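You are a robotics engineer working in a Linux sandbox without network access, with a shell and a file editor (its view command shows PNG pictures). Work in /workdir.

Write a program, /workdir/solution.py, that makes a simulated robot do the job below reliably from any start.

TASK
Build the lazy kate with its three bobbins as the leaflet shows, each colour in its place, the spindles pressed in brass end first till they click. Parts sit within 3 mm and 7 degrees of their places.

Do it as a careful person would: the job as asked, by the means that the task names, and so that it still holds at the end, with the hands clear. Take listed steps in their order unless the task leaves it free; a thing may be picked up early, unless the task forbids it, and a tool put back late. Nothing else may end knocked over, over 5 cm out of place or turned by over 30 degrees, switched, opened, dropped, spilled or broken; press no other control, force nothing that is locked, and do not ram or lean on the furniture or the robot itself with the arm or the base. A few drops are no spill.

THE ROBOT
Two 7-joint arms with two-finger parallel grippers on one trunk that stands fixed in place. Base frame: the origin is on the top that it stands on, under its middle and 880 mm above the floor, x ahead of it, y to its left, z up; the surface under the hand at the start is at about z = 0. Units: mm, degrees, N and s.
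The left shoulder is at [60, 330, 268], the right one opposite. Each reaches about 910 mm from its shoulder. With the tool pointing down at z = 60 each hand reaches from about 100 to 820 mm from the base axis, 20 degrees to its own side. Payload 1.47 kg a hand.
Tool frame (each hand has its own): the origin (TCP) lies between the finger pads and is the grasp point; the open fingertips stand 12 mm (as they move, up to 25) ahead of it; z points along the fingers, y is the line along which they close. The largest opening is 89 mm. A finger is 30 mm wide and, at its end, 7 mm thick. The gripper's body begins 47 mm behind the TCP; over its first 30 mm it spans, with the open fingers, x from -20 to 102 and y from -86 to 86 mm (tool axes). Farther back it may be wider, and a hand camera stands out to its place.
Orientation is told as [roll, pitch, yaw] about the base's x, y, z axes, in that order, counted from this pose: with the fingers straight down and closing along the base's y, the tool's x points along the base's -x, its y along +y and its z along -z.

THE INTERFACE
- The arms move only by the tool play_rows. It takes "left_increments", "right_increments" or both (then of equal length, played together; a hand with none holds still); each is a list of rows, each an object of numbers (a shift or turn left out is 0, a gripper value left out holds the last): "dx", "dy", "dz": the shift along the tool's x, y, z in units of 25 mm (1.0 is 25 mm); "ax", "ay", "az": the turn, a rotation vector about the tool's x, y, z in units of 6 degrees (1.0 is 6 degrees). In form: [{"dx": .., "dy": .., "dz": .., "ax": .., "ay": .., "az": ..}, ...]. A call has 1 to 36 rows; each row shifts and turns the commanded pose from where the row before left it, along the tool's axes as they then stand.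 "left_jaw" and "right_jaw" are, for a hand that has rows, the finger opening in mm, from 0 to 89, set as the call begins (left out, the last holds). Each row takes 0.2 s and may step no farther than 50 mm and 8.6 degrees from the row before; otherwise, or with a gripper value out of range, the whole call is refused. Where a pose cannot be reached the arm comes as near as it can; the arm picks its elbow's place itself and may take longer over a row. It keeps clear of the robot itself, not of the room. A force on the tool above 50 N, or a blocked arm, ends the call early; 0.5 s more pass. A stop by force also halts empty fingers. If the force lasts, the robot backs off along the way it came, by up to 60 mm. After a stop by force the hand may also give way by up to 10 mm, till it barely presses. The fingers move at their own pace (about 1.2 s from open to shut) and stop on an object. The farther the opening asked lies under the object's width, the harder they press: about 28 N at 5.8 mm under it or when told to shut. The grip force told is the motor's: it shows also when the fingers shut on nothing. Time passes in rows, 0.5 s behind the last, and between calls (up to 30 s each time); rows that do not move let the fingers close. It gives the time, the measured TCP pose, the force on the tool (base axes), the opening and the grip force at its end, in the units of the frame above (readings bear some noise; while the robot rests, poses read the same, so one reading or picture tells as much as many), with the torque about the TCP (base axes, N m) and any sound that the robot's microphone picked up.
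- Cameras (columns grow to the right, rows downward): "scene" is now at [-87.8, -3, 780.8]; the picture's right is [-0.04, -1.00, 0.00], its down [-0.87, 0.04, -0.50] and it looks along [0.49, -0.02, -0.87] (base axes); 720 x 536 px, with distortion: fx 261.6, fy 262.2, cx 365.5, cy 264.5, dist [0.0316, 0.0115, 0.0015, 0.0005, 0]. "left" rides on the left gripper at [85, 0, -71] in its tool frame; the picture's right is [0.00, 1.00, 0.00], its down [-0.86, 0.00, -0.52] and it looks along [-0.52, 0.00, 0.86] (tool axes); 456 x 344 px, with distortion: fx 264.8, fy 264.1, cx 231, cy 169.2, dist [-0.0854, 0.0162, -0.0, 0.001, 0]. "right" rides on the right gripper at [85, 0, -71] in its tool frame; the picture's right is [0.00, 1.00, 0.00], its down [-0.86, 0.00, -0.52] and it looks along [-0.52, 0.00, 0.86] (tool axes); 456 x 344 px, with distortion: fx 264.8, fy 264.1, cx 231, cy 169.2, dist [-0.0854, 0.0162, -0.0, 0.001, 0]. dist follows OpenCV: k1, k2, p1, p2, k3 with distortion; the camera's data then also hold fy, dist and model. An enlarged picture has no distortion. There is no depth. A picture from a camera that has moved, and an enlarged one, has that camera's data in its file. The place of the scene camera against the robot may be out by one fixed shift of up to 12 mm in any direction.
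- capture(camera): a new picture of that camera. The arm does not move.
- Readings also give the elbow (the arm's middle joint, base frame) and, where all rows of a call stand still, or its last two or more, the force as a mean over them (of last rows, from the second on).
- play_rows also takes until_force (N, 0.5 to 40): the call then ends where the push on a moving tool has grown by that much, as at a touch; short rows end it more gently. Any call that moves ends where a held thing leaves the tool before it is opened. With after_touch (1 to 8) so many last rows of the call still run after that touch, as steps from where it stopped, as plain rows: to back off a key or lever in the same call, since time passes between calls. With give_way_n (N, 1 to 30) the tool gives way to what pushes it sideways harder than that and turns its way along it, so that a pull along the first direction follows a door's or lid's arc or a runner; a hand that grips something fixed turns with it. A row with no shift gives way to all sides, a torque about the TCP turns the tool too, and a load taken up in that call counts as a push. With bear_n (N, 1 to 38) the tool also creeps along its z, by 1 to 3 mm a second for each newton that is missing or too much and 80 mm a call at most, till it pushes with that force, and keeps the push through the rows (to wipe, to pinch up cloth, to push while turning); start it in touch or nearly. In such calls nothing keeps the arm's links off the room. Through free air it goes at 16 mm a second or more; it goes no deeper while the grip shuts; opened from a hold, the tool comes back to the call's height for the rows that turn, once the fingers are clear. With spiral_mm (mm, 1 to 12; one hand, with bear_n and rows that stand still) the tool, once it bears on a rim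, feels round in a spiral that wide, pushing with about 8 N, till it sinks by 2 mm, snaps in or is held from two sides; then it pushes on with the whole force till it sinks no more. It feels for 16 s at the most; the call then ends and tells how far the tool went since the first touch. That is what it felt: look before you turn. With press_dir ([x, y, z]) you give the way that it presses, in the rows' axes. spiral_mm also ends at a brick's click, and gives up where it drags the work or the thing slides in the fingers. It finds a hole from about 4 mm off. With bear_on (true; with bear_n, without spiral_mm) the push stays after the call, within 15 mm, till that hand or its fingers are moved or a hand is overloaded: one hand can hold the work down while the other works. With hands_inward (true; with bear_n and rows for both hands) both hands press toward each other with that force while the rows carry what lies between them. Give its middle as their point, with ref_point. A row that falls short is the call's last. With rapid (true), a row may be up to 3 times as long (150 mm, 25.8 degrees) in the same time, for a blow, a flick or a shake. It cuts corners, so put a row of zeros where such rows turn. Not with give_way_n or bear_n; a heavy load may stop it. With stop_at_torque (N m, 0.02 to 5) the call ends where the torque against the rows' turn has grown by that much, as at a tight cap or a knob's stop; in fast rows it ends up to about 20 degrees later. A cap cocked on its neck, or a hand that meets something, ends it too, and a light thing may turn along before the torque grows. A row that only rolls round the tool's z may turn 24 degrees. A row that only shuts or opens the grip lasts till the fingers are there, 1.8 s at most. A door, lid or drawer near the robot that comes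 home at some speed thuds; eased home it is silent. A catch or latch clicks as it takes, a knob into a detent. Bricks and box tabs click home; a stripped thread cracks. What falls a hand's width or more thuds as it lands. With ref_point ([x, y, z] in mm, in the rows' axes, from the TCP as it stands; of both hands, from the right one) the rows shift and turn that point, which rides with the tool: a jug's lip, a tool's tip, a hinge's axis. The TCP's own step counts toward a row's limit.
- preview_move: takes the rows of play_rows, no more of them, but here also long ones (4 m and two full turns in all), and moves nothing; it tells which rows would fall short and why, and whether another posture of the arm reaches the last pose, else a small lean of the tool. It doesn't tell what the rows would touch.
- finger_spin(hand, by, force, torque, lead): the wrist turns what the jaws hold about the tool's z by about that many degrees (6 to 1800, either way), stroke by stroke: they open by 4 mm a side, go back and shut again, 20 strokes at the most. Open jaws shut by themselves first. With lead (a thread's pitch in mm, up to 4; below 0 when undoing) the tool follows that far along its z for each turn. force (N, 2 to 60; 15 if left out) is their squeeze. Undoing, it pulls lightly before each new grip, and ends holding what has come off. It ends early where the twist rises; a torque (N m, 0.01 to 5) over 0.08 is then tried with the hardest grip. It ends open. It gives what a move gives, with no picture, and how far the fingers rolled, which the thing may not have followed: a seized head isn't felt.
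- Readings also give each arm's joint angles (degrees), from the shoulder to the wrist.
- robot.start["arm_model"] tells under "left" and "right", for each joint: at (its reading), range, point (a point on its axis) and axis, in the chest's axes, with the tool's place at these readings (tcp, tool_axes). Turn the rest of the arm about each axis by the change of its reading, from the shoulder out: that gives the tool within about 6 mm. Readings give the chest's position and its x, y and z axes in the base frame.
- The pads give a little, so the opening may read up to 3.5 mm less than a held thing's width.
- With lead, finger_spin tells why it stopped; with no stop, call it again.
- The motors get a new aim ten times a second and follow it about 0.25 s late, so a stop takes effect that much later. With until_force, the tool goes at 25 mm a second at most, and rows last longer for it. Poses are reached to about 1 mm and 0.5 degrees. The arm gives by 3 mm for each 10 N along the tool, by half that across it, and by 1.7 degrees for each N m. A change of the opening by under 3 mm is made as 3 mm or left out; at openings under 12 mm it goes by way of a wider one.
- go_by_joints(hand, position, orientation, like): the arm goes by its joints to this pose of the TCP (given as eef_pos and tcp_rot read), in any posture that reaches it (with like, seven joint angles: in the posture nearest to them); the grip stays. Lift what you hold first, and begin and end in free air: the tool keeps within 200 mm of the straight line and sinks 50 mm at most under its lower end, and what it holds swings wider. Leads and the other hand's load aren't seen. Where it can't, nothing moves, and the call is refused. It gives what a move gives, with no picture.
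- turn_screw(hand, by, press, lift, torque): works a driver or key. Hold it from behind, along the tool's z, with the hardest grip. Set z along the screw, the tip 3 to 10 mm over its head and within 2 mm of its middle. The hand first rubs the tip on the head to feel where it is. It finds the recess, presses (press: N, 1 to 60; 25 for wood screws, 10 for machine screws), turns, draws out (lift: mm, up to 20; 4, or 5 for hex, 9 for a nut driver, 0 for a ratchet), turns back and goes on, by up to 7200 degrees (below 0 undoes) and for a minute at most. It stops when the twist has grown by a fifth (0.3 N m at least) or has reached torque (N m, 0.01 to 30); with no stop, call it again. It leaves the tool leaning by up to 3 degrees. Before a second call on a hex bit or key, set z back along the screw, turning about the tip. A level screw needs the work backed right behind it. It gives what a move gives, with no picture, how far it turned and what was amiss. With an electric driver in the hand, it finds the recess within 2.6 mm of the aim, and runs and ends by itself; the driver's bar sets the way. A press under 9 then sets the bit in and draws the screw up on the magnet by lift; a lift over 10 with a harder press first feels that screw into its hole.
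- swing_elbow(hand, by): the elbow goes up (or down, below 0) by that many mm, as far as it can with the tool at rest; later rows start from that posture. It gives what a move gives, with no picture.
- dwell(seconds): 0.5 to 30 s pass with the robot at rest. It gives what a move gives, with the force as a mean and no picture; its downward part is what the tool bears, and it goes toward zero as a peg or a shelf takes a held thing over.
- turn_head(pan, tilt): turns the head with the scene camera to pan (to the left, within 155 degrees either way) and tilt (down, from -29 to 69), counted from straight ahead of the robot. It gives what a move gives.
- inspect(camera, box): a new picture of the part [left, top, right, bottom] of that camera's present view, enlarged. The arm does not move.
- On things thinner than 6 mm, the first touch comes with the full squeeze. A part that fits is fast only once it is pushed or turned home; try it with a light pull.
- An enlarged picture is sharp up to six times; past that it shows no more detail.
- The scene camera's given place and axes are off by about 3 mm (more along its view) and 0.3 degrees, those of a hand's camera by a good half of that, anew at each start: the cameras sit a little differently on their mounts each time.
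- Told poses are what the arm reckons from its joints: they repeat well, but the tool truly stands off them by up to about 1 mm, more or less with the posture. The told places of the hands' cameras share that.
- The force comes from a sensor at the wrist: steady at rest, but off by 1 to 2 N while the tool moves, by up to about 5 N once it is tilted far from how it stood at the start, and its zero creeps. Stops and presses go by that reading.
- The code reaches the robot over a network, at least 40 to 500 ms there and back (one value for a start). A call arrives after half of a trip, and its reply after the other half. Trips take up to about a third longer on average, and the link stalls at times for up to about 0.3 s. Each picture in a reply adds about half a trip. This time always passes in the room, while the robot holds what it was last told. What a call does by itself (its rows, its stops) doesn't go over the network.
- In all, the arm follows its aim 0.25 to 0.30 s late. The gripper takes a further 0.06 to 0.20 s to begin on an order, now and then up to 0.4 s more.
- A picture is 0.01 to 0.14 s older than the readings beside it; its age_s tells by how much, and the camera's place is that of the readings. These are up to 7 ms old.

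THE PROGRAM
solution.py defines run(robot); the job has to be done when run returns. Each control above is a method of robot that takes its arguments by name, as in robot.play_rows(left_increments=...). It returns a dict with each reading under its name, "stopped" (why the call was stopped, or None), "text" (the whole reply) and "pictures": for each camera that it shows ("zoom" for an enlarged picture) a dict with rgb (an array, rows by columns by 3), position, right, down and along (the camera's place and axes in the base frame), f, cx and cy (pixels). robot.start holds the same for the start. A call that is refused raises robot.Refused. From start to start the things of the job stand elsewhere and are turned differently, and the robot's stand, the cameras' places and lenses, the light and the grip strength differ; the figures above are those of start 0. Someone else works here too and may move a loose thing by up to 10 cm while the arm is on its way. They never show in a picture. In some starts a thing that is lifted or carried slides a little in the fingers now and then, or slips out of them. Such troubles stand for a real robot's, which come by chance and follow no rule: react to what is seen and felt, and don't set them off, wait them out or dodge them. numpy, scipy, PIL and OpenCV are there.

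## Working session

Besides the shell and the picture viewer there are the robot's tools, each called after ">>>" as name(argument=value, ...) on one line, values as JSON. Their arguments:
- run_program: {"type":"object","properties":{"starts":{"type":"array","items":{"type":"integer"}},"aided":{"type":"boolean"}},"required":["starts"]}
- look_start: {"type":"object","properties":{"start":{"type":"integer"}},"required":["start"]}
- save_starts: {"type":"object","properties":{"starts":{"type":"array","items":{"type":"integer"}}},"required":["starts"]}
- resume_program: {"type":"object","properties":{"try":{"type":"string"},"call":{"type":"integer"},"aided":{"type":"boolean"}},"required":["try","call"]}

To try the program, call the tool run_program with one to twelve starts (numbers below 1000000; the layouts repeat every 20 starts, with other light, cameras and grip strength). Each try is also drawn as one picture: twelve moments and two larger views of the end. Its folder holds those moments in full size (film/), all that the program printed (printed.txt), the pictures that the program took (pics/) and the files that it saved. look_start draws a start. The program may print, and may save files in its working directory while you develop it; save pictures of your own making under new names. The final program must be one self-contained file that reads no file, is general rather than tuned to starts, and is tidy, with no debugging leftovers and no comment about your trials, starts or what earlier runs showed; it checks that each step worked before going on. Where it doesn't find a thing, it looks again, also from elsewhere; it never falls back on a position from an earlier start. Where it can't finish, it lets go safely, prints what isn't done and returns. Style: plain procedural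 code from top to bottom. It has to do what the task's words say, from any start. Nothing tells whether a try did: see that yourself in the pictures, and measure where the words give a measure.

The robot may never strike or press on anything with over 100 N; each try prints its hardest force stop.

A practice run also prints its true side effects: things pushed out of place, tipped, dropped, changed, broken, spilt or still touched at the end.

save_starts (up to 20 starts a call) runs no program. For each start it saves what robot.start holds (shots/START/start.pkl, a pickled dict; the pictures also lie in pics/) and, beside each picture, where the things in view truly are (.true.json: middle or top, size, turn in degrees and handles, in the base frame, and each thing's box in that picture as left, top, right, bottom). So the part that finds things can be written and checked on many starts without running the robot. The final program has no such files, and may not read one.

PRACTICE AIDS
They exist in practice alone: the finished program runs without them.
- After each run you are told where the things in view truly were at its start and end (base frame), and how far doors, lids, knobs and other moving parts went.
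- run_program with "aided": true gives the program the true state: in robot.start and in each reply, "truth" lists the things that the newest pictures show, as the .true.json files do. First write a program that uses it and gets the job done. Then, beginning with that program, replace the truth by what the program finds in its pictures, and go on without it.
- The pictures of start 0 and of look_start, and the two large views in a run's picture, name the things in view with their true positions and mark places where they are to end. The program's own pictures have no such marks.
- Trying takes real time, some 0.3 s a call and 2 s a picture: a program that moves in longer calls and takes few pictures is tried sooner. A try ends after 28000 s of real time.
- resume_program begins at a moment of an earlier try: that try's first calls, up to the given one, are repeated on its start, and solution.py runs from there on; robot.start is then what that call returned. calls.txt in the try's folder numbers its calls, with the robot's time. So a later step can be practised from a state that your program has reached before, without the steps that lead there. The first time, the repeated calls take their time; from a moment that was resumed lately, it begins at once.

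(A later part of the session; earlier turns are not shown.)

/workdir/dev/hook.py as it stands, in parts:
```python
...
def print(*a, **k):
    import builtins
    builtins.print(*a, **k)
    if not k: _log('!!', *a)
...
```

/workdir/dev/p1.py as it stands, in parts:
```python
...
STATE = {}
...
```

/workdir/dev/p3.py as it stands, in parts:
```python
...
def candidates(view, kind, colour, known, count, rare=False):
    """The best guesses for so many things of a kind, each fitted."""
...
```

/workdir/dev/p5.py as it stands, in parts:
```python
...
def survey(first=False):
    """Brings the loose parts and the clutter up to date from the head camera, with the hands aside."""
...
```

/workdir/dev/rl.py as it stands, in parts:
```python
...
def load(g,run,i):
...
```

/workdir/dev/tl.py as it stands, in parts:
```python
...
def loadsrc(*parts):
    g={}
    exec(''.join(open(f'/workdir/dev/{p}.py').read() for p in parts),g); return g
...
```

```bash
cd /workdir && sed -n 1,350p dev/p5.py
```

```text
# ---------------------------------------------------------------- getting to know the room

def calibrate(hand):
    """Corrects a hand camera's mount from three looks at the base; gives the base's pose as this hand finds it."""
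    base, marks, sightings = STATE["fixtures"]["base"]["pose"], SHAPES["base"]["edges"][:, :3], []
    for yaw in (0, 80, 160):
        move(hand, *route(hand, (base[0] + UP * 150, tool_rotation(0, 0, yaw * SIDES[hand]))), opening=89)
        view = look(hand)
        if yaw == 0:
            set_grey(view)
        pose, _ = fit([view], "base", base, [8, 8, 0, 0, 0, 1])
        pose, score = fit([view], "base", pose, [1.5, 1.5, 2, 0.4, 0.4, 0.3])
        pixels = project(view, apply(pose, marks))
        if score > 0.25:
            sightings.append((view, in_picture(view, pixels), pixels))
    if len(sightings) < 2:
        raise Mishap(f"the {hand} hand's camera doesn't see the base")

    def misses(values):
        STATE["mount_error"][hand] = values[:3], turn(values[3:6], 1)
        guess = base[0] + (*values[6:8], 0), turn(UP, values[8]) @ base[1]
        return guess, np.concatenate([(project(view, apply(guess, marks)) - pixels)[shown].ravel()
                                      for view, shown, pixels in sightings])

    usual, start = np.array([2, 2, 2, 0.2, 0.2, 0.2, 20, 20, 3]), misses(np.zeros(9))[1]
    slopes = np.array([misses(change)[1] - start for change in np.diag(usual / 4)]).T * 4
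    return misses(-usual * np.linalg.solve(slopes.T @ slopes + 15 * np.eye(9), slopes.T @ start))[0]


def see_fixtures():
    """Finds the fixtures with the head camera, turning the head if need be."""
    for pan, tilt in ((0, 58), (0, 50), (15, 60), (-15, 60)):
        ask("turn_head", pan=pan, tilt=tilt)
        note_camera("scene")
        view = look("scene", grid((100, 680), (-600, 600), (0, 200)))
        set_grey(view)
        if find_fixtures(view):
            return view
    raise Mishap("the base, the rack or the leaflet isn't to be seen")


def learn_room():
    """Finds the fixtures, brings all cameras into agreement on the base, and reads the leaflet's colour order."""
    for hand in SIDES:
        note_camera(hand)
        park(hand)
    view = see_fixtures()
    found = {"scene": STATE["fixtures"]["base"]["pose"]}
    for hand in SIDES:
        found[hand] = calibrate(hand)
        park(hand)
    base = (found["left"][0] + found["right"][0]) / 2, Rotation.from_matrix([found[h][1] for h in SIDES]).mean().as_matrix()
    STATE["bias"] = {camera: base[0] - pose[0] for camera, pose in found.items()}
    STATE["aim"] = {hand: tool_pose(hand) for hand in SIDES}
    if not find_fixtures(view):
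        see_fixtures()
    STATE["fixtures"]["base"]["pose"] = base
    lay_floor()
    leaflet = STATE["fixtures"]["leaflet"]
    for margin in (10, 60):
        order = colour_order(look("scene", apply(leaflet["pose"], SHAPES["leaflet"]["skin"]), margin))
        if order:
            return order
    raise Mishap("the leaflet's colours can't be read")


def still_there(views, thing):
    """Whether the pictures show a loose part where it was, or what is built hides that place."""
    for view in views:
        pixels = project(view, apply(thing["pose"], colour_points(thing["kind"])))
        if in_picture(view, pixels).mean() > 0.7:
            if quality(view, thing) > 0.35 or refit(view, thing, 2.5)["quality"] > 0.3:
                return True
            if sample(np.float32(silhouettes(view, STATE["built"])), pixels[None]).mean() > 0.3:
                return True
    return False


def survey(first=False):
    """Brings the loose parts and the clutter up to date from the head camera, with the hands aside."""
    for hand in SIDES:
        park(hand)
    middle = STATE["fixtures"]["board"]["pose"][0][1]
    views = [look("scene", grid((130, 620), (middle + y - 215, middle + y + 215), [0])) for y in (430, 0, -430)]
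    STATE["loose"] = [thing for thing in STATE["loose"] if still_there(views, thing)]
    find_racked(views)
    find_parts(views)
    map_clutter(views)
    if first and not missing_parts():
        STATE["foreign"] |= (STATE["clutter"] > 0) & (STATE["floor"] == 0)


def parts_for(job):
    return [thing for thing in STATE["loose"] if (thing["kind"], thing["colour"]) == (job["kind"], job["colour"])]


def search_with_hands(job):
    """Looks for a job's part with the hand cameras, where the head camera may not see it."""
    STATE["mistaken"] = []
    for x, y, yaw in ((380, 0, 170), (330, 130, 90), (300, 380, 90), (480, 300, 60), (220, 520, 90)):
        for hand, side in SIDES.items():
            pose = np.array([x, y * side, 270.0]), tool_rotation(0, 0, yaw * side)
            park(OTHER[hand])
            if in_reach(hand, *route(hand, pose)):
                move(hand, *route(hand, pose), opening=89)
                find_parts([look(hand)])
            if parts_for(job):
                return


# ---------------------------------------------------------------- taking a part

RODS = ("spindle", "core", "post")
SYMMETRIC = ("pad", "core", "bar")
GRIP_HEIGHTS = dict(spindle=36, core=36, post=17.5, knob=1.5)  # along a part's axis, as it is put on
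LYING_GRIP_HEIGHTS = dict(spindle=-14, core=-17, post=-36)  # these leave room for the other hand
SLANTS = dict(post=-20)  # leaning the hand keeps it clear of the knobs
HOVER = 82
ASIDE = 70  # the cost of a grip that is only good for laying a part down elsewhere


def slant_of(grip):
    """By how much a held part's top leans toward the hand's camera."""
    return np.degrees(np.arctan2(grip[0, 2], -grip[2, 2]))


def needs_other_hand(kind, slant):
    return abs(slant) > 120 or (kind in RODS and abs(slant) > 52)


def slant_cost(kind, slant):
    """How awkward it is to put on a part that is held at this slant."""
    if abs(slant) <= 36:
        return abs(slant - SLANTS.get(kind, 0)) * (1 if kind in SLANTS else 0.25)
    if kind in RODS:
        return 20 + 0.25 * abs(slant + 90) if -125 < slant < -55 else np.inf
    if kind in ("pulley", "disc", "knob") and abs(slant) > 150:
        return 20 + 0.25 * (180 - abs(slant))
    return 0.25 * slant if 0 < slant < 82 and kind != "bar" else np.inf


def grip_at(kind, rotation, height):
    """The grip at this height of a part that is so turned in the tool's frame, its width and the depth of its bite."""
    skin, point = SHAPES[kind]["skin"], UP * height
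    near = (skin[abs(skin[:, 2] - height) < 12] - point) @ rotation.T
    width = 2 * near[:, 1].max()
    thickness = SHAPES[kind]["half"] - height * np.sign(rotation[2, 2]) if abs(rotation[2, 2]) > 0.7 else near[:, 2].max()
    bite = min(thickness - 1, fingertips(width))
    return (UP * (fingertips(width) - bite) - rotation @ point, rotation), width, bite


def grip_places(kind, slant):
    """Where along a part and along the fingers' width it may be gripped, each with a cost."""
    if kind not in RODS or not needs_other_hand(kind, slant):
        return [(GRIP_HEIGHTS.get(kind, 0), shift, 0.6 * abs(shift)) for shift in (0, -8, 8)]
    best, half = LYING_GRIP_HEIGHTS[kind], SHAPES[kind]["half"]
    heights = [height for height in best + np.arange(-48, 80, 12) if 9 - half < height < GRIP_HEIGHTS[kind] + 12]
    return [(height, 0, 0.2 * abs(height - best) + ASIDE * (height > best)) for height in heights]


def possible_grips(thing):
    """Ways to hold a part from above as it lies, each with a cost."""
    kind, (position, rotation) = thing["kind"], thing["pose"]
    ways = [(rotation, 0)] + [(rotation @ turn(EYE[0], 180), 0)] * (kind in SYMMETRIC)
    if kind == "knob" and rotation[2, 2] < 0.9:
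        ways.append((EYE, ASIDE))
    for own, extra in ways:
        level = np.degrees(np.arctan2(own[2, 1], own[2, 0]))
        spins = dict(bar=(90, 270), post=around(90)).get(kind, level + np.array(around(10)))
        for closing in (own @ turn(UP, spin)[:, 1] for spin in spins):
            for pitch in range(-50, 51, 10) if abs(closing[2]) < 0.4 else ():
                along = turn(closing, pitch) @ unit(closing * closing[2] - UP)
                held = np.array([np.cross(closing, along), closing, along]) @ own
                awkward = extra + min(slant_cost(kind, slant_of(held)), ASIDE)
                lean = 0.05 * abs(pitch) + max(abs(pitch) - 30, 0) + 20 * abs(closing[2])
                for height, shift, off in grip_places(kind, slant_of(held)) if awkward < 2 * ASIDE else ():
                    grip, width, bite = grip_at(kind, held, height)
                    yield dict(pose=compose((position, own), invert((grip[0] + (shift, 0, 0), held))),
                               part=(position, own), width=width, bite=bite, aside=max(awkward, off) >= ASIDE,
                               cost=awkward + lean + off + 30 * (kind == "post" and width < 17))


def grip_plans(thing):
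    """The grips for which there is room, for either hand, the best first."""
    grips, best = list(possible_grips(thing)), {}
    known = known_heights(without=thing)
    maps = spread_out(known, 2), spread_out(known, 9), spread_out(STATE["clutter"], 4)
    for width in {round(grip["width"]) for grip in grips}:
        group = [grip for grip in grips if round(grip["width"]) == width]
        for spare in (16, 8):
            needs = lifts(gripper_points(width + spare, width), [grip["pose"] for grip in group], *maps)
            for grip, hard, near, unknown in zip(group, *needs):
                rise, key = max(hard + 1, 0), tuple(grip["pose"][1].round(2).ravel())
                cost = grip["cost"] + 2 * rise - spare + 0.6 * min(max(near - rise, 0), 15)
                cost += 0.5 * min(max(unknown - rise, 0), 100)
                fits = rise < max(0.55 * grip["bite"], 1.5 if thing["kind"] == "spindle" else 3)
                if fits and (key not in best or cost < best[key]["cost"]):
                    best[key] = dict(grip, pose=raised(grip["pose"], rise), opening=width + spare, cost=cost)
    plans = [dict(plan, hand=hand) for plan in best.values() for hand in SIDES]
    for plan in plans:
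        plan["cost"] += hand_cost(plan["hand"], plan["pose"]) + 25 * sum(is_like(plan, one) for one in thing.get("failed", []))
        plan["cost"] -= 5 * is_close(STATE["aim"][plan["hand"]], raised(plan["pose"], HOVER))
    return sorted(plans, key=lambda plan: plan["cost"])


def hand_cost(hand, pose):
    """How much a hand has to cross over, turn its wrist or be woken for a pose."""
    yaw, now = (lean_and_yaw(hand, rotation)[1] * SIDES[hand] for rotation in (pose[1], STATE["aim"][hand][1]))
    crossing = max(-SIDES[hand] * pose[0][1], 0)
    return (0.06 * crossing + 0.025 * abs(yaw - 60) + 0.02 * abs(yaw - now) + 4 * STATE["parked"][hand]
            + 1000 * (not -25 < yaw < 285))


def is_like(plan, other):
    return plan["hand"] == other["hand"] and angle(plan["pose"][1][:, 0], other["pose"][1][:, 0]) < 28


def is_close(pose, other):
    shift, twist = compose(invert(pose), other)
    return np.linalg.norm(shift) < 18 and Rotation.from_matrix(twist).magnitude() < 0.3


def first_in_reach(plans, above, refused):
    """The best plan whose pose the hand reaches from that far above; the others that were tried join the refused."""
    limit = len(refused) + 14
    for plan in plans:
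        if len(refused) < limit and not any(is_like(plan, other) for other in refused):
            hand, hover = plan["hand"], raised(plan["pose"], above)
            park(OTHER[hand])
            if in_reach(hand, *([hover] if is_close(STATE["aim"][hand], hover) else route(hand, hover)), plan["pose"]):
                return plan
            refused.append(plan)
    raise Mishap("the hand finds no room or doesn't reach")


def refit(view, thing, slack):
    if not thing.get("racked"):
        return settle(view, thing, slack)
    pose, score = fit([view], thing["kind"], thing["pose"], [slack, slack, 0, 0.7, 0.7, 0], stiffness=0.01)
    return dict(thing, pose=pose, quality=score)


def fit_in_two(views, thing):
    """A part fitted to two pictures, whatever it may lie on."""
    kind, pose = thing["kind"], thing["pose"]
    sight = unit(camera_pose(views[0])[0] - pose[0])
    axes = turn_onto(UP, sight)
    guesses = [fit(views, kind, (pose[0] + sight * by, pose[1]), [2.5, 2.5, 6, 7, 7, 3], axes)[0] for by in (0, 9, 20)]
    fits = [fit(views, kind, guess, [1, 1, 2, 2, 2, 1], axes) for guess in guesses + [pose]]
    best = max(fits, key=lambda one: one[1])[0]
    sunk = resting_height(kind, best[0][None], best[1], False)[0] - best[0][2]
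    return dict(thing, pose=best, quality=np.mean([quality(view, dict(thing, pose=best)) for view in views]) * (sunk < 5))


def look_from_aside(hand, thing):
    """A second view of a part, from a little to the side where the hand has more room."""
    here, heights = STATE["aim"][hand], spread_out(np.maximum(known_heights(), STATE["clutter"]), 12)
    ways = [[compose(here, (EYE[1] * by, EYE)) for by in span(0, end, 9)] for end in (50, -50)]
    needs = [max(lifts(hand_points(hand), poses, heights)[0].max() + 8, 0) for poses in ways]
    side = np.argmin([need + 0.1 * abs(poses[-1][0][1]) for need, poses in zip(needs, ways)])
    move(hand, raised(here, needs[side]), raised(ways[side][-1], needs[side]), tolerance=np.inf)
    return look(hand, apply(thing["pose"], SHAPES[thing["kind"]]["skin"]), 25)


def look_closely(hand, thing):
    """Finds a part anew with the hand's camera: at its place, else anywhere in view."""
    kind, colour, racked = thing["kind"], thing["colour"], thing.get("racked")
    others = [other for other in all_things() if other is not thing]
    known = [other for other in others if other["kind"] != "base" or kind == "bar"]
    view = look(hand, apply(thing["pose"], SHAPES[kind]["skin"]), 22)
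    if thing.pop("measured", False) and quality(view, thing) > 0.25:
        return thing.update(measured=True)
    found = [(refit(view, thing, 2 if racked else 4), view)]
    for wide, rare, enough in ((False, False, 0.45), (True, False, 0.4), (True, True, 0.2)):
        if not racked:
            view = look(hand) if wide and not rare else view
            found += [(guess, view) for guess in candidates(view, kind, colour, known, 1, rare) if is_free(guess, others)]
        best, seen_in = max(found, key=lambda one: one[0]["quality"])
        if best["quality"] > (0.2 if racked else enough):
            break
    plain = tilt_of(kind, best["pose"][1]) < 0.5 and best["quality"] > 0.42 and kind not in INTO_BASE
    if not racked and not plain and best["quality"] > 0.2:
        best = fit_in_two([seen_in, look_from_aside(hand, best)], dict(best, measured=True))
    if best["quality"] > (0.2 if racked else 0.3):
        moved = np.linalg.norm(best["pose"][0] - thing["pose"][0]) > 25
        return thing.update(best, refused=[] if moved else thing["refused"])
    thing["doubts"] = thing.get("doubts", 0) + 1
    if thing["doubts"] > 1:
        forget(thing)
        STATE["mistaken"].append(thing)
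    raise Mishap(f"the {kind} isn't where it was")


def forget(thing):
    STATE["loose"] = [other for other in STATE["loose"] if other is not thing]


def close_on(hand, thing, pose, width):
    """Shuts the fingers on a part that lies in this pose, which centres it between them; tells whether they hold it."""
    set_fingers(hand, width - 8)
    if not -5 < reading(hand, "width") - width < 4:
        return False
    position, rotation = compose(invert(tool_pose(hand)), pose)
    if "box" in SHAPES[thing["kind"]]:
        across = rotation[:, abs(rotation[1]).argmax()]
    else:
        across = EYE[1] - rotation[1, 2] * rotation[:, 2]
    grip = position * (1, 0, 1), turn_onto(across * np.sign(across[1]), EYE[1]) @ rotation
    STATE["held"][hand] = dict(kind=thing["kind"], colour=thing["colour"], width=width, grip=grip)
    return True


def take(thing):
    """Picks a loose part up; gives the hand that holds it."""
    thing["refused"] = []
    for looks in range(5):
        plan = first_in_reach(grip_plans(thing), HOVER, thing["refused"])
        hand, hover = plan["hand"], raised(plan["pose"], HOVER)
        if looks and is_close(STATE["aim"][hand], hover):
            break
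        try:
            travel(hand, hover, plan["opening"])
            look_closely(hand, thing)
        except Mishap:
            thing.setdefault("failed", []).append(plan)
            raise
    else:
        raise Mishap(f"the {thing['kind']} is seen differently from each side")
    move(hand, hover, opening=plan["opening"], tolerance=2.5)
    left = feel_to(hand, plan["pose"], 5)
    if STATE["reading"]["stopped"]:
        follow(hand, [raised(STATE["aim"][hand], 0.7)])
    held = left < 4 and close_on(hand, thing, plan["part"], plan["width"])
    if not held:
        thing.setdefault("failed", []).append(plan)
        set_fingers(hand, plan["opening"])
    else:
        forget(thing)
    move(hand, hover, step=35, tolerance=np.inf)
    if not held:
        raise Mishap(f"the fingers didn't get the {thing['kind']}")
    if plan["aside"]:
        raise Mishap(f"the {thing['kind']} has to be laid down for a better grip")
    return hand


def check_grip(hand):
    """Sees whether the held part has slid down or up in the fingers, or swung between them; gives its pose."""
```

```bash
cd /workdir && sed -n 351,700p dev/p5.py; cat dev/hook.py dev/drop.py
```

```text
    held, tool = STATE["held"][hand], tool_pose(hand)
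    kind, pose, closing = held["kind"], compose(tool, held["grip"]), tool[1][:, 1]
    shape, down = SHAPES[kind], unit(closing * closing[2] - UP)
    view = look(hand, apply(pose, shape["skin"]), 16)
    axes = np.c_[np.cross(closing, down), closing, down]
    reach = max(shape["half"] - 12, 0)
    pivot = apply(pose, UP * np.clip(apply(invert(held["grip"]), 12 * UP)[2], -reach, reach))
    squash = np.diag([1, reading(hand, "width") / held["width"] if kind == "pad" else 1, 1])
    start, swing = (pose[0], tool[1] @ squash @ held["grip"][1]), min(150 / shape["size"], 6)
    spread = [1.5, 0.5, 0, 0.5, 1, 0] if kind == "spindle" else [0.25, 0.5, 3, 0, 0, 0]
    fits = [fit([view], kind, start, spread, axes, stiffness=0.01, pivot=pivot)]
    for slide, lean in [(0, 0), (9, 0), (-9, 0)] + [(0, swing * times) for times in (3, -3, 6, -6, 10, -10)]:
        if fits[0][1] < 0.55:
            guess = raised(swung(start, pivot, turn(closing, lean)), -slide)
            other, score = fit([view], kind, guess, [0.6, 0.5, 3, 0, swing, 0], axes, stiffness=0.01, pivot=pivot)
            fits.append((other, score - 0.09))
    best, score = max(fits, key=lambda one: one[1])
    if score > 0.12:
        held["grip"] = apply(invert(tool), best[0]), tool[1].T @ best[1] @ np.linalg.inv(start[1]) @ pose[1]
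    return compose(tool, held["grip"])


def hand_over(giver):
    """Passes a part that lies or is upside down in the fingers to the other hand, which takes it by its top."""
    taker, side, held = OTHER[giver], SIDES[giver], STATE["held"][giver]
    kind, meeting = held["kind"], np.array([370.0, 0, 330])
    if kind in RODS:
        giving, taking = tool_rotation(0, -45, -90 * side), tool_rotation(0, 45, -90 * side)
    else:
        giving, taking = tool_rotation(0, 89, 90 * side), tool_rotation(89 * side, 0, 0)
    axis, wanted = giving @ held["grip"][1][:, 2], -taking[:, 2]
    giving = turn_onto(axis, wanted) @ giving
    move(giver, *route(giver, (meeting - giving @ held["grip"][0], giving)), step=35)
    part = check_grip(giver)
    grip, width, _ = grip_at(kind, turn(EYE[1], 180 - SLANTS.get(kind, 0)), GRIP_HEIGHTS.get(kind, 0))
    poses = [compose((part[0], part[1] @ turn(UP, spin)), invert(grip)) for spin in around(180 if kind == "post" else 2)]
    pose = max(poses, key=lambda one: np.trace(one[1].T @ taking))
    move(taker, *route(taker, compose(pose, (-60 * UP, EYE))), opening=width + 20)
    taken = feel_to(taker, pose, 7) < 5 and close_on(taker, held, part, width)
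    leaver = giver if taken else taker
    let_go(leaver)
    move(leaver, compose(STATE["aim"][leaver], (-110 * UP, EYE)), step=25, tolerance=np.inf)
    park(leaver)
    if not taken:
        raise Mishap(f"the {taker} hand didn't get the {kind} from the other")
    return taker


def put_down(hand):
    """Sets what a hand holds on the freest spot on its side of the board."""
    held, side = STATE["held"][hand], SIDES[hand]
    slant = slant_of(held["grip"][1])
    spots = apply(STATE["fixtures"]["board"]["pose"], grid(span(-70, 90, 12), side * span(130, 340, 12), [0]))
    poses = [(spot, tool_rotation(0, 0, yaw * side) @ turn(EYE[1], (slant + 45) % 90 - 45))
             for yaw in (20, 90) for spot in spots]
    heights = np.maximum(known_heights(), STATE["clutter"])
    needs = lifts(hand_points(hand), poses, *[spread_out(heights, by) for by in (4, 16, 32, 50)])
    best = np.argmin(np.array([30, 3, 1, 0.3]) @ np.array(needs))
    pose = raised(poses[best], needs[0][best])
    travel(hand, raised(pose, HOVER))
    feel_to(hand, raised(pose, -8), 4)
    let_go(hand)
    move(hand, raised(pose, HOVER + SHAPES[held["kind"]]["half"]), step=35, tolerance=np.inf)


# ---------------------------------------------------------------- putting a part on

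# The leaflet's steps in their order, with the height of each part's middle over the base's.
STEPS = dict(spindle=75, pad=17, pulley=29, core=72, disc=112.5, bar=130, knob=148.5, post=55.5)
INTO_BASE = ("spindle", "post")
PLAY = dict(spindle=0.6, post=0.7, bar=0.8, knob=1.1, pad=1.3, pulley=1.5, core=1.5, disc=1.5)  # in lining a part up
NUDGES = np.vstack([np.zeros((3, 3)), EYE[:2], -EYE[:2], grid((-1.2, 1.2), (-1.2, 1.2), [0])])


def list_jobs(order):
    base, jobs = STATE["fixtures"]["base"]["pose"], []
    for kind, height in STEPS.items():
        for place, colour in zip(dict(bar=HOLES[1:2], post=[MORTISE]).get(kind, HOLES), order):
            jobs.append(dict(kind=kind, colour=colour if kind in ("pulley", "core", "disc") else None,
                             pose=(apply(base, place + UP * height), base[1])))
    return jobs


def entry_height(job):
    """How far above its place a part is as it meets its hole or its spindle's tip."""
    top = 13 if job["kind"] in INTO_BASE else STEPS["spindle"] + SHAPES["spindle"]["half"]
    return top - STEPS[job["kind"]] + SHAPES[job["kind"]]["half"]


def mouths(kind):
    """Where a part meets its hole or its spindles first."""
    return HOLES * (0, 1, 0) - UP * SHAPES[kind]["half"] if kind == "bar" else [-UP * SHAPES[kind]["half"]]


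def on_its_spindles(job):
    """A job with its place moved to where the parts put on so far have found the spindles to stand."""
    places, offsets = apply(job["pose"], mouths(job["kind"])), []
    found = np.vstack([places] + [thing.get("found", places) for thing in STATE["built"]])
    for place in places:
        near = (found - place) * (1, 1, 0)
        offsets.append(near[np.linalg.norm(near, axis=1) < 10].mean(0))
    yaw = np.degrees((offsets[-1][0] - offsets[0][0]) / (HOLES[0, 1] - HOLES[-1, 1]))
    return dict(job, pose=(job["pose"][0] + np.mean(offsets, 0), turn(UP, yaw) @ job["pose"][1]))


def placing_plans(hand, job):
    """The hand's poses that would put the held part in its place, and how far above that it has to let go."""
    held, kind = STATE["held"][hand], job["kind"]
    spins = around(180) if "box" in SHAPES[kind] else twist_in_hand(hand, job) + np.array(around(10))
    poses = [compose((job["pose"][0], job["pose"][1] @ turn(UP, spin)), invert(held["grip"])) for spin in spins]
    around_it = [thing for thing in all_things() if np.linalg.norm((thing["pose"][0] - job["pose"][0])[:2]) > 5]
    maps = spread_out(known_heights(), 2), spread_out(np.maximum(height_map(around_it), STATE["clutter"]), 9)
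    hard, near = lifts(gripper_points(held["width"] + 12, held["width"]), poses, *maps)
    rises = np.maximum(hard + 1.5, 0)
    plans = [dict(hand=hand, pose=raised(pose, rise), rise=rise,
                  cost=0.5 * rise + 0.5 * np.clip(crowding - rise, 0, 25) + hand_cost(hand, pose))
             for pose, rise, crowding in zip(poses, rises, near) if rise < entry_height(job) - 9]
    return sorted(plans, key=lambda plan: plan["cost"])


def twist_in_hand(hand, job):
    """The turn about its axis at which the held part would be put on if the hand kept its yaw."""
    rotation = job["pose"][1].T @ STATE["aim"][hand][1] @ STATE["held"][hand]["grip"][1]
    return np.degrees(np.arctan2(rotation[1, 0] - rotation[0, 1], rotation[0, 0] + rotation[1, 1]))


def sight_hole(hand, job, touching):
    """Corrects the grip from a close picture of the held part's end; gives how far off its hole seems from there."""
    held, tool, base = STATE["held"][hand], tool_pose(hand), STATE["fixtures"]["base"]["pose"]
    kind, pose = held["kind"], compose(tool, held["grip"])
    foot = -UP * SHAPES[kind]["half"]
    hole, end = apply(job["pose"], foot + UP * entry_height(job)), apply(pose, foot)
    view = look(hand, [hole, end], 16)
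    if touching:
        pose = raised(pose, hole[2] - end[2])
    pose, score = fit([view], kind, pose, [1.5, 1.5, 0, 0, 0, 0], stiffness=0.004)
    if score > 0.1:
        held["grip"] = compose(invert(tool), pose)
    seen, score = fit([view], "base", base, [1, 1, 0, 0, 0, 0], stiffness=0.01)
    return (seen[0] - base[0]) * (score > 0.05)


def seat_for(hand, job, offset):
    """The pose near the hand's present one that would put the held part home, and how far above it the hand ends."""
    for plan in placing_plans(hand, job):
        if is_like(plan, dict(hand=hand, pose=STATE["aim"][hand])):
            return (plan["pose"][0] + offset - UP * plan["rise"], plan["pose"][1]), plan["rise"]
    raise Mishap(f"the {job['kind']} has turned in the fingers")


def thread(hand, job):
    """Lowers the held part onto its spindle or into its hole, trying anew where it doesn't go in."""
    kind, entry, held = job["kind"], entry_height(job), STATE["held"][hand]
    above, slant = entry + (18 if kind in INTO_BASE else 12), slant_of(held["grip"][1])
    plan = first_in_reach(placing_plans(hand, job), above, [])
    move(hand, *route(hand, raised(plan["pose"], above - plan["rise"])), step=40)
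    offset, touching = np.zeros(3), False
    for attempt, nudge in enumerate(NUDGES if kind in INTO_BASE else NUDGES[1:]):
        if not touching:
            check_grip(hand)
        if abs(slant_of(held["grip"][1]) - slant) > 16 and kind not in INTO_BASE:
            raise Mishap(f"the {kind} has swung in the fingers")
        if kind in INTO_BASE and not touching:
            move(hand, raised(seat_for(hand, job, 0)[0], above))
            offset = sight_hole(hand, job, False)
        seat, rise = seat_for(hand, job, offset + 2 * PLAY[kind] * nudge)
        line_up(hand, raised(seat, entry + 5), apply(held["grip"], mouths(kind)), PLAY[kind])
        if kind == "spindle":
            feel_to(hand, raised(STATE["aim"][hand], -entry - 6.5), 4)
        else:
            ease_down(hand, entry + 5 - rise + (2.5 if rise < 2 else 0))
        pose = compose(tool_pose(hand), held["grip"]) if kind == "spindle" else check_grip(hand)
        off = apply(pose, mouths(kind)).mean(0) - apply(job["pose"], mouths(kind)).mean(0)
        if off[2] < entry - 7 and np.linalg.norm(off[:2]) < 6 and angle(pose[1][:, 2], UP) < (3 if kind == "bar" else 14):
            if kind != "spindle":
                job["found"] = apply(pose, -np.array(mouths(kind)))
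            if kind != "spindle" or press_in(hand, seat):
                return
        touching = kind in INTO_BASE and off[2] > entry - 7 and attempt % 4 < 3
        if touching:
            sight_hole(hand, job, True)
        move(hand, raised(STATE["aim"][hand], (entry + 8 if touching else above) - min(off[2], entry)), step=25)
    raise Mishap(f"the {kind} doesn't go in")


def press_in(hand, line):
    """Presses the held spindle down in short steps, keeping the hand on this line; tells whether it is fast."""
    STATE["heard"], rest = "", reading(hand, "contact_force")[2]
    for _ in range(16):
        (position, rotation), aim = tool_pose(hand), STATE["aim"][hand]
        twist = Rotation.from_matrix(line[1] @ rotation.T).as_rotvec(degrees=True)
        step = 0.8 * (line[0] - position) * (1, 1, 0) - 2.5 * UP
        if not follow(hand, [(aim[0] + step, turn(twist, 0.6) @ aim[1])]):
            break
        if "snap" in STATE["heard"] or "click" in STATE["heard"] or reading(hand, "contact_force")[2] - rest > 30:
            break
    follow(hand, [tool_pose(hand)])
    if "snap" in STATE["heard"] or "click" in STATE["heard"]:
        return True
    return feel_to(hand, raised(STATE["aim"][hand], 12), 3.5) > 4


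def seen_height(hand, job):
    """How far above its place the hand's camera sees a job's part, or None if it isn't there at all."""
    kind, skin = job["kind"], SHAPES[job["kind"]]["skin"]
    rises = span(0, entry_height(job), 1.5)
    view = look(hand, np.vstack([apply(raised(job["pose"], rise), skin) for rise in rises[[0, -1]]]), 8)
    thing = dict(job, racked=kind == "spindle")
    scores = [quality(view, dict(thing, pose=raised(job["pose"], rise))) - 0.0005 * rise for rise in rises]
    fits = [fit([view], kind, raised(job["pose"], rise), [0.7, 0.7, 2, 0, 0, 0], stiffness=0.02)[0]
            for rise in (0, rises[np.argmax(scores)])]
    scores = [quality(view, dict(thing, pose=pose)) + bonus for pose, bonus in zip(fits, (0.04, 0))]
    return (fits[np.argmax(scores)][0] - job["pose"][0])[2] if max(scores) > (0.2 if kind == "spindle" else 0.3) else None


def push_down(hand, job):
    """Pushes a part that hangs on its spindle down with the fingertips; tells whether it is felt to be home."""
    rotation = tool_rotation(0, 0, lean_and_yaw(hand, STATE["aim"][hand][1])[1])
    top = job["pose"][0] + UP * (SHAPES[job["kind"]]["half"] + fingertips(13))
    goal = raised((top, rotation), max(lifts(gripper_points(13, 13), [(top, rotation)], known_heights())[0][0] + 2, 0))
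    above = raised((top, rotation), entry_height(job) + 15)
    move(hand, *route(hand, above), opening=0 if job["kind"] == "knob" else 13)
    feel_to(hand, raised(goal, -4 if goal[0][2] < top[2] + 3 else 0), 8)
    home = STATE["reading"]["stopped"] and abs(tool_pose(hand)[0][2] - top[2]) < 2.5
    move(hand, above, step=35, tolerance=np.inf)
    return home


def put_on(hand, job):
    """Puts the held part in its place and makes sure that it is there."""
    kind, slipped = job["kind"], False
    try:
        thread(hand, job)
        let_go(hand)
    except Mishap as mishap:
        if STATE["held"][hand]:
            raise
        print(mishap)
        slipped = True
        set_fingers(hand, 70)
    rotation = STATE["aim"][hand][1]
    upright = tool_rotation(0, 0, lean_and_yaw(hand, rotation)[1]) if rotation[2, 2] > -0.8 else rotation
    move(hand, raised(STATE["aim"][hand], max(228 - STATE["aim"][hand][0][2], 30)), tolerance=np.inf)
    if slipped or upright is not rotation:
        move(hand, *route(hand, (job["pose"][0] * (1, 1, 0) + UP * 235, upright)))
    height = seen_height(hand, job)
    if kind in INTO_BASE and height is not None and (height > 5 or slipped and kind == "spindle"):
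        STATE["loose"].append(dict(job, pose=raised(job["pose"], height), racked=True))
        raise Mishap(f"the {kind} stands loose in its hole")
    for _ in range(2):
        if kind not in INTO_BASE and (height is None or height > (8 if kind in ("pad", "pulley") else 3.5)):
            height = 0 if push_down(hand, job) else seen_height(hand, job)
    if height is None:
        raise Mishap(f"the {kind} isn't in its place")
    if height > 8:
        print(f"The {kind} seems to sit {height:.0f} mm too high.")
    STATE["built"].append(job)


# ---------------------------------------------------------------- the whole job

def free_hands():
    """Lays down whatever is held and takes both hands aside."""
    for hand in sorted(SIDES, key=lambda one: STATE["held"][one] is not None):
        try:
            if STATE["held"][hand]:
                put_down(hand)
            park(hand)
        except Mishap as mishap:
            print(mishap)


def is_on_base(thing):
    floor = STATE["floor"][cells_of(apply(thing["pose"], SHAPES[thing["kind"]]["skin"]))]
    return not thing.get("racked") and (floor > STATE["floor"].max() - 2).mean() > 0.1


def choose_part(job):
    """What to pick up next: whatever lies on the base, else the handiest part for the job, else what is in its way."""
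    parts = sorted(parts_for(job), key=lambda thing: (len(thing.get("failed", [])) // 2, thing.get("racked", False),
                                                      np.linalg.norm(thing["pose"][0] - job["pose"][0])))
    if not parts:
        raise Mishap(f"no {job['kind']} is to be found")
    strays = [thing for thing in STATE["loose"] if is_on_base(thing) and len(thing.get("failed", [])) < 3]
    gaps = [(np.linalg.norm(thing["pose"][0] - parts[0]["pose"][0]), thing) for thing in STATE["loose"]]
    neighbours = [thing for gap, thing in sorted(gaps, key=lambda one: one[0]) if gap < 110 and not thing.get("racked")]
    for part in strays + parts + neighbours:
        if grip_plans(part):
            return part
    raise Mishap(f"there is no room to grip the {job['kind']}")


def build_in(job):
    """Does one job, looking round and beginning anew after each mishap; tells whether it is done."""
    for _ in range(9):
        try:
            if not parts_for(job):
                search_with_hands(job)
            part = choose_part(job)
            hand = take(part)
            if (part["kind"], part["colour"]) != (job["kind"], job["colour"]):
                raise Mishap(f"a {part['kind']} was in the way and is laid aside")
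            if needs_other_hand(job["kind"], slant_of(STATE["held"][hand]["grip"][1])):
                hand = hand_over(hand)
            put_on(hand, job)
            return True
        except Mishap as mishap:
            print(mishap)
            free_hands()
            survey()
    return False


def run(robot):
    cameras = (*SIDES, "scene")
    STATE.update(robot=robot, reading=robot.start, heard="", cameras={}, grey={}, fixtures={}, built=[], loose=[],
                 mistaken=[], clutter=np.zeros(CELLS, np.float32), bias={camera: np.zeros(3) for camera in cameras},
                 mount_error={camera: (np.zeros(3), EYE) for camera in cameras},
                 held=dict.fromkeys(SIDES), parked=dict.fromkeys(SIDES, False))
    STATE["aim"] = {hand: tool_pose(hand) for hand in SIDES}
    left_to_do = ["all"]
    try:
        jobs = list_jobs(learn_room())
        STATE["parts"] = [(job["kind"], job["colour"]) for job in jobs]
        left_to_do = [f"{colour or ''} {kind}".strip() for kind, colour in STATE["parts"]]
        survey(first=True)
        for job in jobs:
            if not build_in(on_its_spindles(job)):
                break
            left_to_do.pop(0)
    except (Mishap, robot.Refused) as mishap:
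        print(mishap)
    free_hands()
    print("Not built in: " + ", ".join(left_to_do) if left_to_do else "The lazy kate is built.")


# ---- development hook (not part of the final program)
import pickle as _pk, time as _tm, copy as _cp, traceback as _tb
_LOG = open('log.txt', 'w'); _N = [0]; _PICS = []; _REC = []; _TRUTH = [None]; _T0 = _tm.time()
_LIMIT = [1150]
_NAME = {'felt brake pad': 'pad', 'bobbin pulley': 'pulley', 'bobbin core': 'core', 'bobbin end disc': 'disc', 'spindle knob': 'knob', 'top bar': 'bar', 'yarn guide post': 'post'}
np.set_printoptions(precision=1, suppress=True, linewidth=200)
def _log(*a): print(*a, file=_LOG); _LOG.flush()
def print(*a, **k):
    import builtins
    builtins.print(*a, **k)
    if not k: _log('!!', *a)
_ask = ask
def ask(control, **a):
    r = _ask(control, **a); _N[0] += 1
    if r.get('t', 0) > _LIMIT[0]: _LIMIT[0] = 1e9; raise TimeoutError('dev limit')
    if r.get('truth') is not None and r.get('pictures'): _TRUTH[0] = r['truth']
    if control == 'inspect': _PICS.append((_N[0], a['camera'], {k: v for k, v in r['pictures']['zoom'].items() if k != 'rgb'}, r.get('truth')))
    elif control == 'play_rows':
        h = 'left' if 'left_increments' in a else 'right'
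        ex = [l[:110] for l in r['text'].split('\n') if not l.startswith(('stopped', 't:', 'left_', 'right_', 'chest', 'head', 'left joints', 'right joints'))]
        _log(f"   #{_N[0]} t={r['t']} {h[0]} n={len(a[h + '_increments'])}{' g' if 'until_force' in a else ''} p={tool_pose(h)[0]} r={r[h + '_tcp_rot']} F={r[h + '_contact_force']} w={r[h + '_width']}", (r['stopped'] or '')[:70], *ex)
    elif control == 'preview_move':
        if 'every' not in r['text']: _log(f"   #{_N[0]} preview", r['text'][:200].replace('\n', ' '))
    else: _log(f"   #{_N[0]} t={r.get('t')}", control, r['stopped'] or '')
    return r
_fit = fit; _FIT = [0]
def fit(*a, **k):
    r = _fit(*a, **k)
    if a[3][0] in (0.25, 1.5): _FIT[0] = r[1]
    return r
def _desc(t, pose=None):
    pose = pose or t['pose']
    s = f"{t['kind']} {t.get('colour') or ''} {pose[0]} tilt {angle(pose[1][:, 2], UP):.1f} q={t.get('quality', 0):.2f}"
    c = [o for o in _TRUTH[0] or [] if _NAME.get(o['name'], 'spindle' if 'spindle' in o['name'] else '') == t['kind']]
    if c:
        o = min(c, key=lambda o: np.linalg.norm(o['centre'] - pose[0])); s += f" | err {pose[0] - o['centre']} true tilt {o['tilt']}"
    return s
def _grip(h):
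    g = STATE['held'][h]
    return g and f"grip {g['grip'][0]} up {np.degrees(g['grip'][1][:2, 2])}"
def _wrap(name, after=None, save=False):
    f = globals()[name]
    def w(*a, **k):
        n0, p0, t0 = _N[0], len(_PICS), _tm.process_time()
        if save: snap = _cp.deepcopy((a, {k: v for k, v in STATE.items() if k not in ('robot', 'reading', 'floor', 'clutter', 'foreign')}, {k: v for k, v in STATE['reading'].items() if k not in ('pictures', 'arm_model')}))
        r = 'raised'
        try:
            r = f(*a, **k); return r
        finally:
            try: txt = after(r, *a) if after and not (isinstance(r, str) and r == 'raised') else r
            except Exception as e: txt = repr(e)
            _log(f"{name}[{len(_REC)}] #{n0} ({_tm.process_time() - t0:.1f}s):", txt)
            if save:
                _REC.append(dict(name=name, n=n0, snap=snap, pics=_PICS[p0:], after=_cp.deepcopy((a, STATE['held'], STATE['loose']))))
                _pk.dump(_REC[-1], open(f'rec{len(_REC) - 1:03d}.pkl', 'wb'))
    globals()[name] = w
_wrap('look_closely', lambda r, h, t: _desc(t), True)
_wrap('check_grip', lambda r, h, *a: f"{_desc(dict(STATE['held'][h], quality=_FIT[0]), r)} {_grip(h)}", True)
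_wrap('sight_hole', lambda r, h, j, t: f"touch={t} offset {r} {_grip(h)}", True)
_wrap('seen_height', lambda r, h, j: f"{r} {_desc(j)}", True)
_wrap('survey', lambda r: f"missing {missing_parts()} odd " + '; '.join(_desc(t) for t in STATE['loose'] if not t.get('racked') and (t['quality'] < .45 or t['pose'][1][2, 2] < .99)), True)
_wrap('first_in_reach', lambda r, *a: f"{r['hand']} {r['pose'][0]} lean,yaw {lean_and_yaw(r['hand'], r['pose'][1])[0]} {lean_and_yaw(r['hand'], r['pose'][1])[1]:.0f} cost {r['cost']:.1f} open {r.get('opening')} rise {r.get('rise')}")
_wrap('learn_room', lambda r: f"{r} base {STATE['fixtures']['base']['pose'][0]} bias {STATE['bias']} mount {[STATE['mount_error'][h][0] for h in SIDES]}", True)
for _n in ('press_in', 'push_down', 'hand_over', 'put_down', 'search_with_hands'): _wrap(_n)
_build = build_in
def build_in(job):
    _log(f"=== JOB {job['kind']} {job['colour']} {job['pose'][0]} t={STATE['reading']['t']} wall={_tm.time() - _T0:.0f}")
    return _build(job)
_run = run
def run(robot):
    try: _run(robot)
    except TimeoutError: _log('dev limit')
    except Exception:
        _log(_tb.format_exc()); raise
    _log('END', STATE['reading']['t'], f"wall={_tm.time() - _T0:.0f}")
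    look('scene', apply(STATE['fixtures']['base']['pose'], grid((-60, 60), (-125, 125), (0, 170))), 10)


# ---- development: injected drops
import os as _os
_RNG = np.random.default_rng(int.from_bytes(_os.urandom(4), 'little'))
_W = np.array([2, 2, 2] + [1] * 12 + [2, 1, 1, 1, 3.0])
_DROPS = set(_RNG.choice(20, 4, replace=False, p=_W / _W.sum()).tolist()); _LIMIT[0] = 1500
_log('drops at', _DROPS)
_follow = follow
def follow(hand, poses, opening=None, **o):
    held, n = STATE['held'][hand], len(STATE['built'])
    if held and n in _DROPS and not o and len(poses) > 8 and np.linalg.norm((poses[-1][0] - poses[0][0])[:2]) > 40:
        _DROPS.discard(n); k = int(_RNG.integers(1, len(poses) - 4))
        _follow(hand, poses[:k])
        ask('play_rows', **{f'{hand}_increments': rows_along(STATE['aim'][hand], poses[k:k + 3]), f'{hand}_jaw': held['width'] + 14}); STATE['aim'][hand] = poses[k + 2]
        _log('DROP', held['kind'], poses[k][0])
        return _follow(hand, [poses[k + 2]] * 4, max(held['width'] - 8, 0))
    return _follow(hand, poses, opening, **o)
```

```bash
cd /workdir && cat dev/ed.py dev/lg.sh dev/rl.py dev/u15.py dev/u14.py dev/u7.py dev/u3.py; ls runs; nproc
```

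```text
def sub(f,a,b):
    f=f'/workdir/dev/{f}.py'; s=open(f).read(); assert s.count(a)==1,(f,a,s.count(a)); open(f,'w').write(s.replace(a,b))
def func(f,name,new):
    """replace a top-level function"""
    import re
    f=f'/workdir/dev/{f}.py'; s=open(f).read(); a=s.index(f'def {name}(')
    m=re.search(r'\n\n\n(?=\S)',s[a:]); b=a+m.start()+1 if m else len(s)
    open(f,'w').write(s[:a]+new.strip('\n')+'\n'+s[b:])
#!/bin/bash
# lg.sh run from-pattern [n]: non-call lines
grep -v '^   #' /workdir/runs/$1/log.txt | sed -e 's/  */ /g' -e 's/ (0\.[0-9]s)//' -e 's/\[ /[/g' | cut -c1-${W:-200}
# record loader: rebuilds STATE and views for a record of a run
from tl import *
import copy
def zooms(run):
    calls=[int(l.split()[0]) for l in open(f'{run}/calls.txt') if 'inspect' in l]
    files=sorted(glob.glob(f'{run}/pics/*_zoom.png'),key=lambda f:int(os.path.basename(f).split('_')[0]))
    return dict(zip(calls,files))
def load(g,run,i):
    r=pk(f'{run}/rec{i:03d}')
    a,S,rd=copy.deepcopy(r['snap']); g['STATE'].clear(); g['STATE'].update(S); g['STATE']['reading']=rd
    g['STATE']['clutter']=np.zeros(g['CELLS'],np.float32)
    if S['fixtures']: g['lay_floor']()
    Z=zooms(run); V=[]
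    for n,cam,meta,truth in r['pics']:
        p=dict(meta)
        if 'rgb' not in p: p['rgb']=np.array(Image.open(Z[n]).convert('RGB'))
        v=mkview(g,p,cam); v['rgb']=p['rgb']; v['truth']=truth; v['n']=n; V.append(v)
    return r,a,V
# offline replay of surveys: u15.py 'run:idx,idx'
from rl import *
g=loadsrc('p1','p2','p3','p4','p5'); globals().update(g); ims=[];L=[]
NAME={'felt brake pad':'pad','bobbin pulley':'pulley','bobbin core':'core','bobbin end disc':'disc','spindle knob':'knob','top bar':'bar','yarn guide post':'post'}
g['park']=lambda h:None
for arg in sys.argv[1:]:
 pat,idx=arg.split(':')
 for run in sorted(glob.glob(f'/workdir/runs/{pat}')):
  for i in map(int,idx.split(',')):
    r,a,V=load(g,run,i); it=iter(V); g['look']=lambda *x:next(it); t0=time.time(); old=[id(t) for t in STATE['loose']]; keep=list(STATE['loose'])
    survey(i==1); T=[o for v in V for o in v['truth'] or []]; out=[]
    for t in STATE['loose']:
        if id(t) in old or t.get('racked'): continue
        c=[o for o in T if NAME.get(o['name'],'spindle' if 'spindle' in o['name'] else '')==t['kind']]
        e=min([(np.linalg.norm(o['centre']-t['pose'][0]),o['tilt']) for o in c],default=(99,0)); tl=angle(t['pose'][1][:,2],UP)
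        if i>1 or e[0]>5 or t['quality']<.45 or abs(e[1]-tl)>8: out.append(f"{t['kind']} {t['pose'][0].round().astype(int)} t{tl:.0f}/{e[1]} q{t['quality']:.2f} e{e[0]:.0f}")
    print(run[-3:],i,f'{time.time()-t0:.0f}s',missing_parts(),'; '.join(out),flush=True)
# crop of survey pictures about a point: u14.py run:idx:x,y[,r] ...
from rl import *
import cv2
g=loadsrc('p1','p2','p3','p4','p5'); ims=[];L=[]
for arg in sys.argv[1:]:
    run,i,xy=arg.split(':'); run=glob.glob(f'/workdir/runs/{run}')[0]; q=list(map(float,xy.split(','))); P=np.array([q[0],q[1],25.]); rad=q[2] if len(q)>2 else 120
    r,a,V=load(g,run,int(i))
    v=min(V,key=lambda v:np.linalg.norm(g['project'](v,P[None])[0]-np.array(v['rgb'].shape[1::-1])/2))
    im=draw(g,v,v['rgb'],r['after'][2] if os.environ.get('D') else [],s=2); c=g['project'](v,P[None])[0]*2; R=rad*g['pixels_per_mm'](v,P)*2
    ims.append(cv2.warpAffine(im,np.array([[1,0,R-c[0]],[0,1,R-c[1]]])*430/2/R,(430,430))); L.append(arg)
mont(ims,'/workdir/m1.png',3,labels=L)
# offline replay of look_closely: u7.py 'run:idx,idx'
from rl import *
g=loadsrc('p1','p2','p3','p4','p5'); ims=[];L=[]
NAME={'felt brake pad':'pad','bobbin pulley':'pulley','bobbin core':'core','bobbin end disc':'disc','spindle knob':'knob','top bar':'bar','yarn guide post':'post'}
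for arg in sys.argv[1:]:
  run,idx=arg.split(':'); run=glob.glob(f'/workdir/runs/{run}')[0]
  ids=list(map(int,idx.split(','))) if idx else [int(f[-7:-4]) for f in sorted(glob.glob(run+'/rec*.pkl'))]
  for i in ids:
    if pk(f'{run}/rec{i:03d}')['name']!='look_closely': continue
    r,a,V=load(g,run,i); it=iter(V+V[-1:]*3); g['look']=lambda *x:next(it)
    h,t=a; t0=time.time()
    try: g['look_closely'](h,t)
    except g['Mishap'] as e: print(i,e); continue
    c=[o for o in V[0]['truth'] or [] if NAME.get(o['name'],'spindle' if 'spindle' in o['name'] else '')==t['kind']]
    o=min(c,key=lambda o:np.linalg.norm(o['centre']-t['pose'][0]),default=dict(centre=t['pose'][0],tilt=None))
    print(run[-3:],i,t['kind'],t['pose'][0].round(1),'tilt',round(g['angle'](t['pose'][1][:,2],g['UP'])),'q',round(t['quality'],2),'err',(t['pose'][0]-o['centre']).round(1),o['tilt'],round(time.time()-t0,1))
    ims.append(draw(g,V[0],V[0]['rgb'],[t],s=1,box=260)); L.append(str(i))
mont(ims[:24],'/workdir/m1.png',6,labels=L[:24])
# overlays of records: u3.py run idx...
from rl import *
g=loadsrc('p1','p2','p3','p4','p5')
ims=[];L=[]
for arg in sys.argv[1:]:
  run,idx=arg.split(':'); run=glob.glob(f'/workdir/runs/{run}')[0]
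  for i in map(int,idx.split(',')):
    r,a,V=load(g,run,i); S=g['STATE']
    if r['name'] in('check_grip','sight_hole'):
        h=a[0]; H=r['after'][1][h]; T=[dict(kind=H['kind'],pose=g['compose'](g['tool_pose'](h),H['grip']))]
    elif r['name']=='look_closely': T=[r['after'][0][1]]
    elif r['name']=='seen_height': T=[a[1]]
    else: T=r['after'][2]
    for v in V:
        ims.append(draw(g,v,v['rgb'],T,s=1)); L.append(f"{run[-3:]} {i} {r['name']} #{v['n']}")
mont(ims,'/workdir/m1.png',int(os.environ.get('C',3)),labels=L,scale=float(os.environ.get('S',1)))
002_start1
003_start0
004_start0
004_start1
004_start2
004_start3
004_start4
004_start5
004_start6
004_start7
004_start8
004_start9
005_start0
006_start0
007_start0
008_start0
009_start0
010_start0
011_start0
011_start26
011_start27
013_start41
013_start42
014_start41
014_start42
014_start43
014_start44
015_start41
016_start0
017_start100
017_start115
018_start120
018_start122
018_start127
018_start135
019_start135
020_start140
020_start147
020_start150
020_start155
021_start161
021_start162
021_start163
021_start164
021_start165
021_start166
021_start168
021_start169
2
```

```bash
cd /workdir/dev && python3 u15.py '021*168:1' && python3 - <<'E'
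from rl import *
g=loadsrc('p1','p2','p3','p4','p5'); globals().update(g)
run=glob.glob('/workdir/runs/021*168')[0]
r,a,V=load(g,run,1); it=iter(V); g['look']=lambda *x:next(it); g['park']=lambda h:None
survey(True)
print([ (t['pose'][0].round(),round(t['quality'],2)) for t in STATE['loose'] if t['kind']=='knob'])
print([ (t['pose'][0].round(),round(t['quality'],2)) for t in r['after'][2] if t['kind']=='knob'])
for v in V:
    print([(o['centre'],o['tilt']) for o in v['truth'] if 'knob' in o['name']])
    print([(c['pose'][0].round(),round(c['quality'],2)) for c in candidates(v,'knob',None,[STATE['fixtures']['rack']],3)])
E
```

```text
168 1 12s [('knob', None)] 
[(array([386., 219.,  26.]), np.float64(0.77)), (array([ 382., -361.,   26.]), np.float64(0.73))]
[(array([386., 219.,  26.]), np.float64(0.77)), (array([ 382., -361.,   26.]), np.float64(0.73))]
[([386.0, 220.0, 26.0], 0), ([453.0, -155.0, 26.0], 0), ([383.0, -364.0, 26.0], 0)]
[(array([386., 219.,  26.]), np.float64(0.77)), (array([389., 219.,  24.]), np.float64(0.64)), (array([389., 221.,  24.]), np.float64(0.6))]
[([386.0, 220.0, 26.0], 0), ([453.0, -155.0, 26.0], 0), ([383.0, -364.0, 26.0], 0)]
[(array([389., 219.,  24.]), np.float64(0.65)), (array([389., 220.,  24.]), np.float64(0.66)), (array([389., 219.,  24.]), np.float64(0.65)), (array([ 542., -267.,   12.]), np.float64(0.25)), (array([526., -34.,  12.]), np.float64(0.24)), (array([527., -33.,  12.]), np.float64(0.24)), (array([ 542., -317.,   12.]), np.float64(0.14)), (array([528., -33.,  12.]), np.float64(0.15))]
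[([386.0, 220.0, 26.0], 0), ([453.0, -155.0, 26.0], 0), ([383.0, -364.0, 26.0], 0)]
[(array([ 382., -361.,   26.]), np.float64(0.73)), (array([ 384., -364.,   24.]), np.float64(0.62)), (array([ 382., -361.,   24.]), np.float64(0.59)), (array([ 490., -374.,   12.]), np.float64(0.45)), (array([ 499., -379.,   12.]), np.float64(0.44)), (array([ 490., -374.,   12.]), np.float64(0.39)), (array([ 542., -268.,   12.]), np.float64(0.25)), (array([ 510., -391.,   14.]), np.float64(0.27)), (array([ 542., -268.,   12.]), np.float64(0.24)), (array([ 542., -365.,   12.]), np.float64(0.18)), (array([ 482., -370.,   12.]), np.float64(0.15))]
```

```bash
cd /workdir/dev && python3 u14.py '021*168:1:453,-155,90' '021*163:1:326,-144,120'; W=150 ./lg.sh 021_start168 | grep -n -E 'survey|search|!!|DROP|END'
```

```text
3:survey[1] #25 (15.7s): missing [('knob', None)] odd 
68:DROP pulley [308.2 150. 216.5]
69:!! the pulley slipped out of the fingers
75:!! the pulley isn't in its place
76:survey[34] #203 (1.8s): missing [('knob', None)] odd pulley orange [310.5 177.1 28.7] tilt 19.7 q=0.59 | err [-0.5 -1.9 -0.3] true tilt 20
105:DROP core [364.1 139.7 269.1]
106:!! the core slipped out of the fingers
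112:!! the core isn't in its place
113:survey[51] #284 (1.8s): missing [('knob', None)] odd 
158:DROP bar [415.6 -17.8 219.5]
159:!! the bar slipped out of the fingers
165:!! the bar isn't in its place
166:survey[76] #396 (1.9s): missing [('knob', None)] odd 
193:search_with_hands[91] #470: None
198:DROP knob [452. -155.9 196.5]
199:!! the knob slipped out of the fingers
205:!! the knob isn't in its place
206:survey[95] #502 (1.3s): missing [('knob', None)] odd 
207:search_with_hands[96] #505: None
224:!! The lazy kate is built.
225:END 900.2 wall=2258
```

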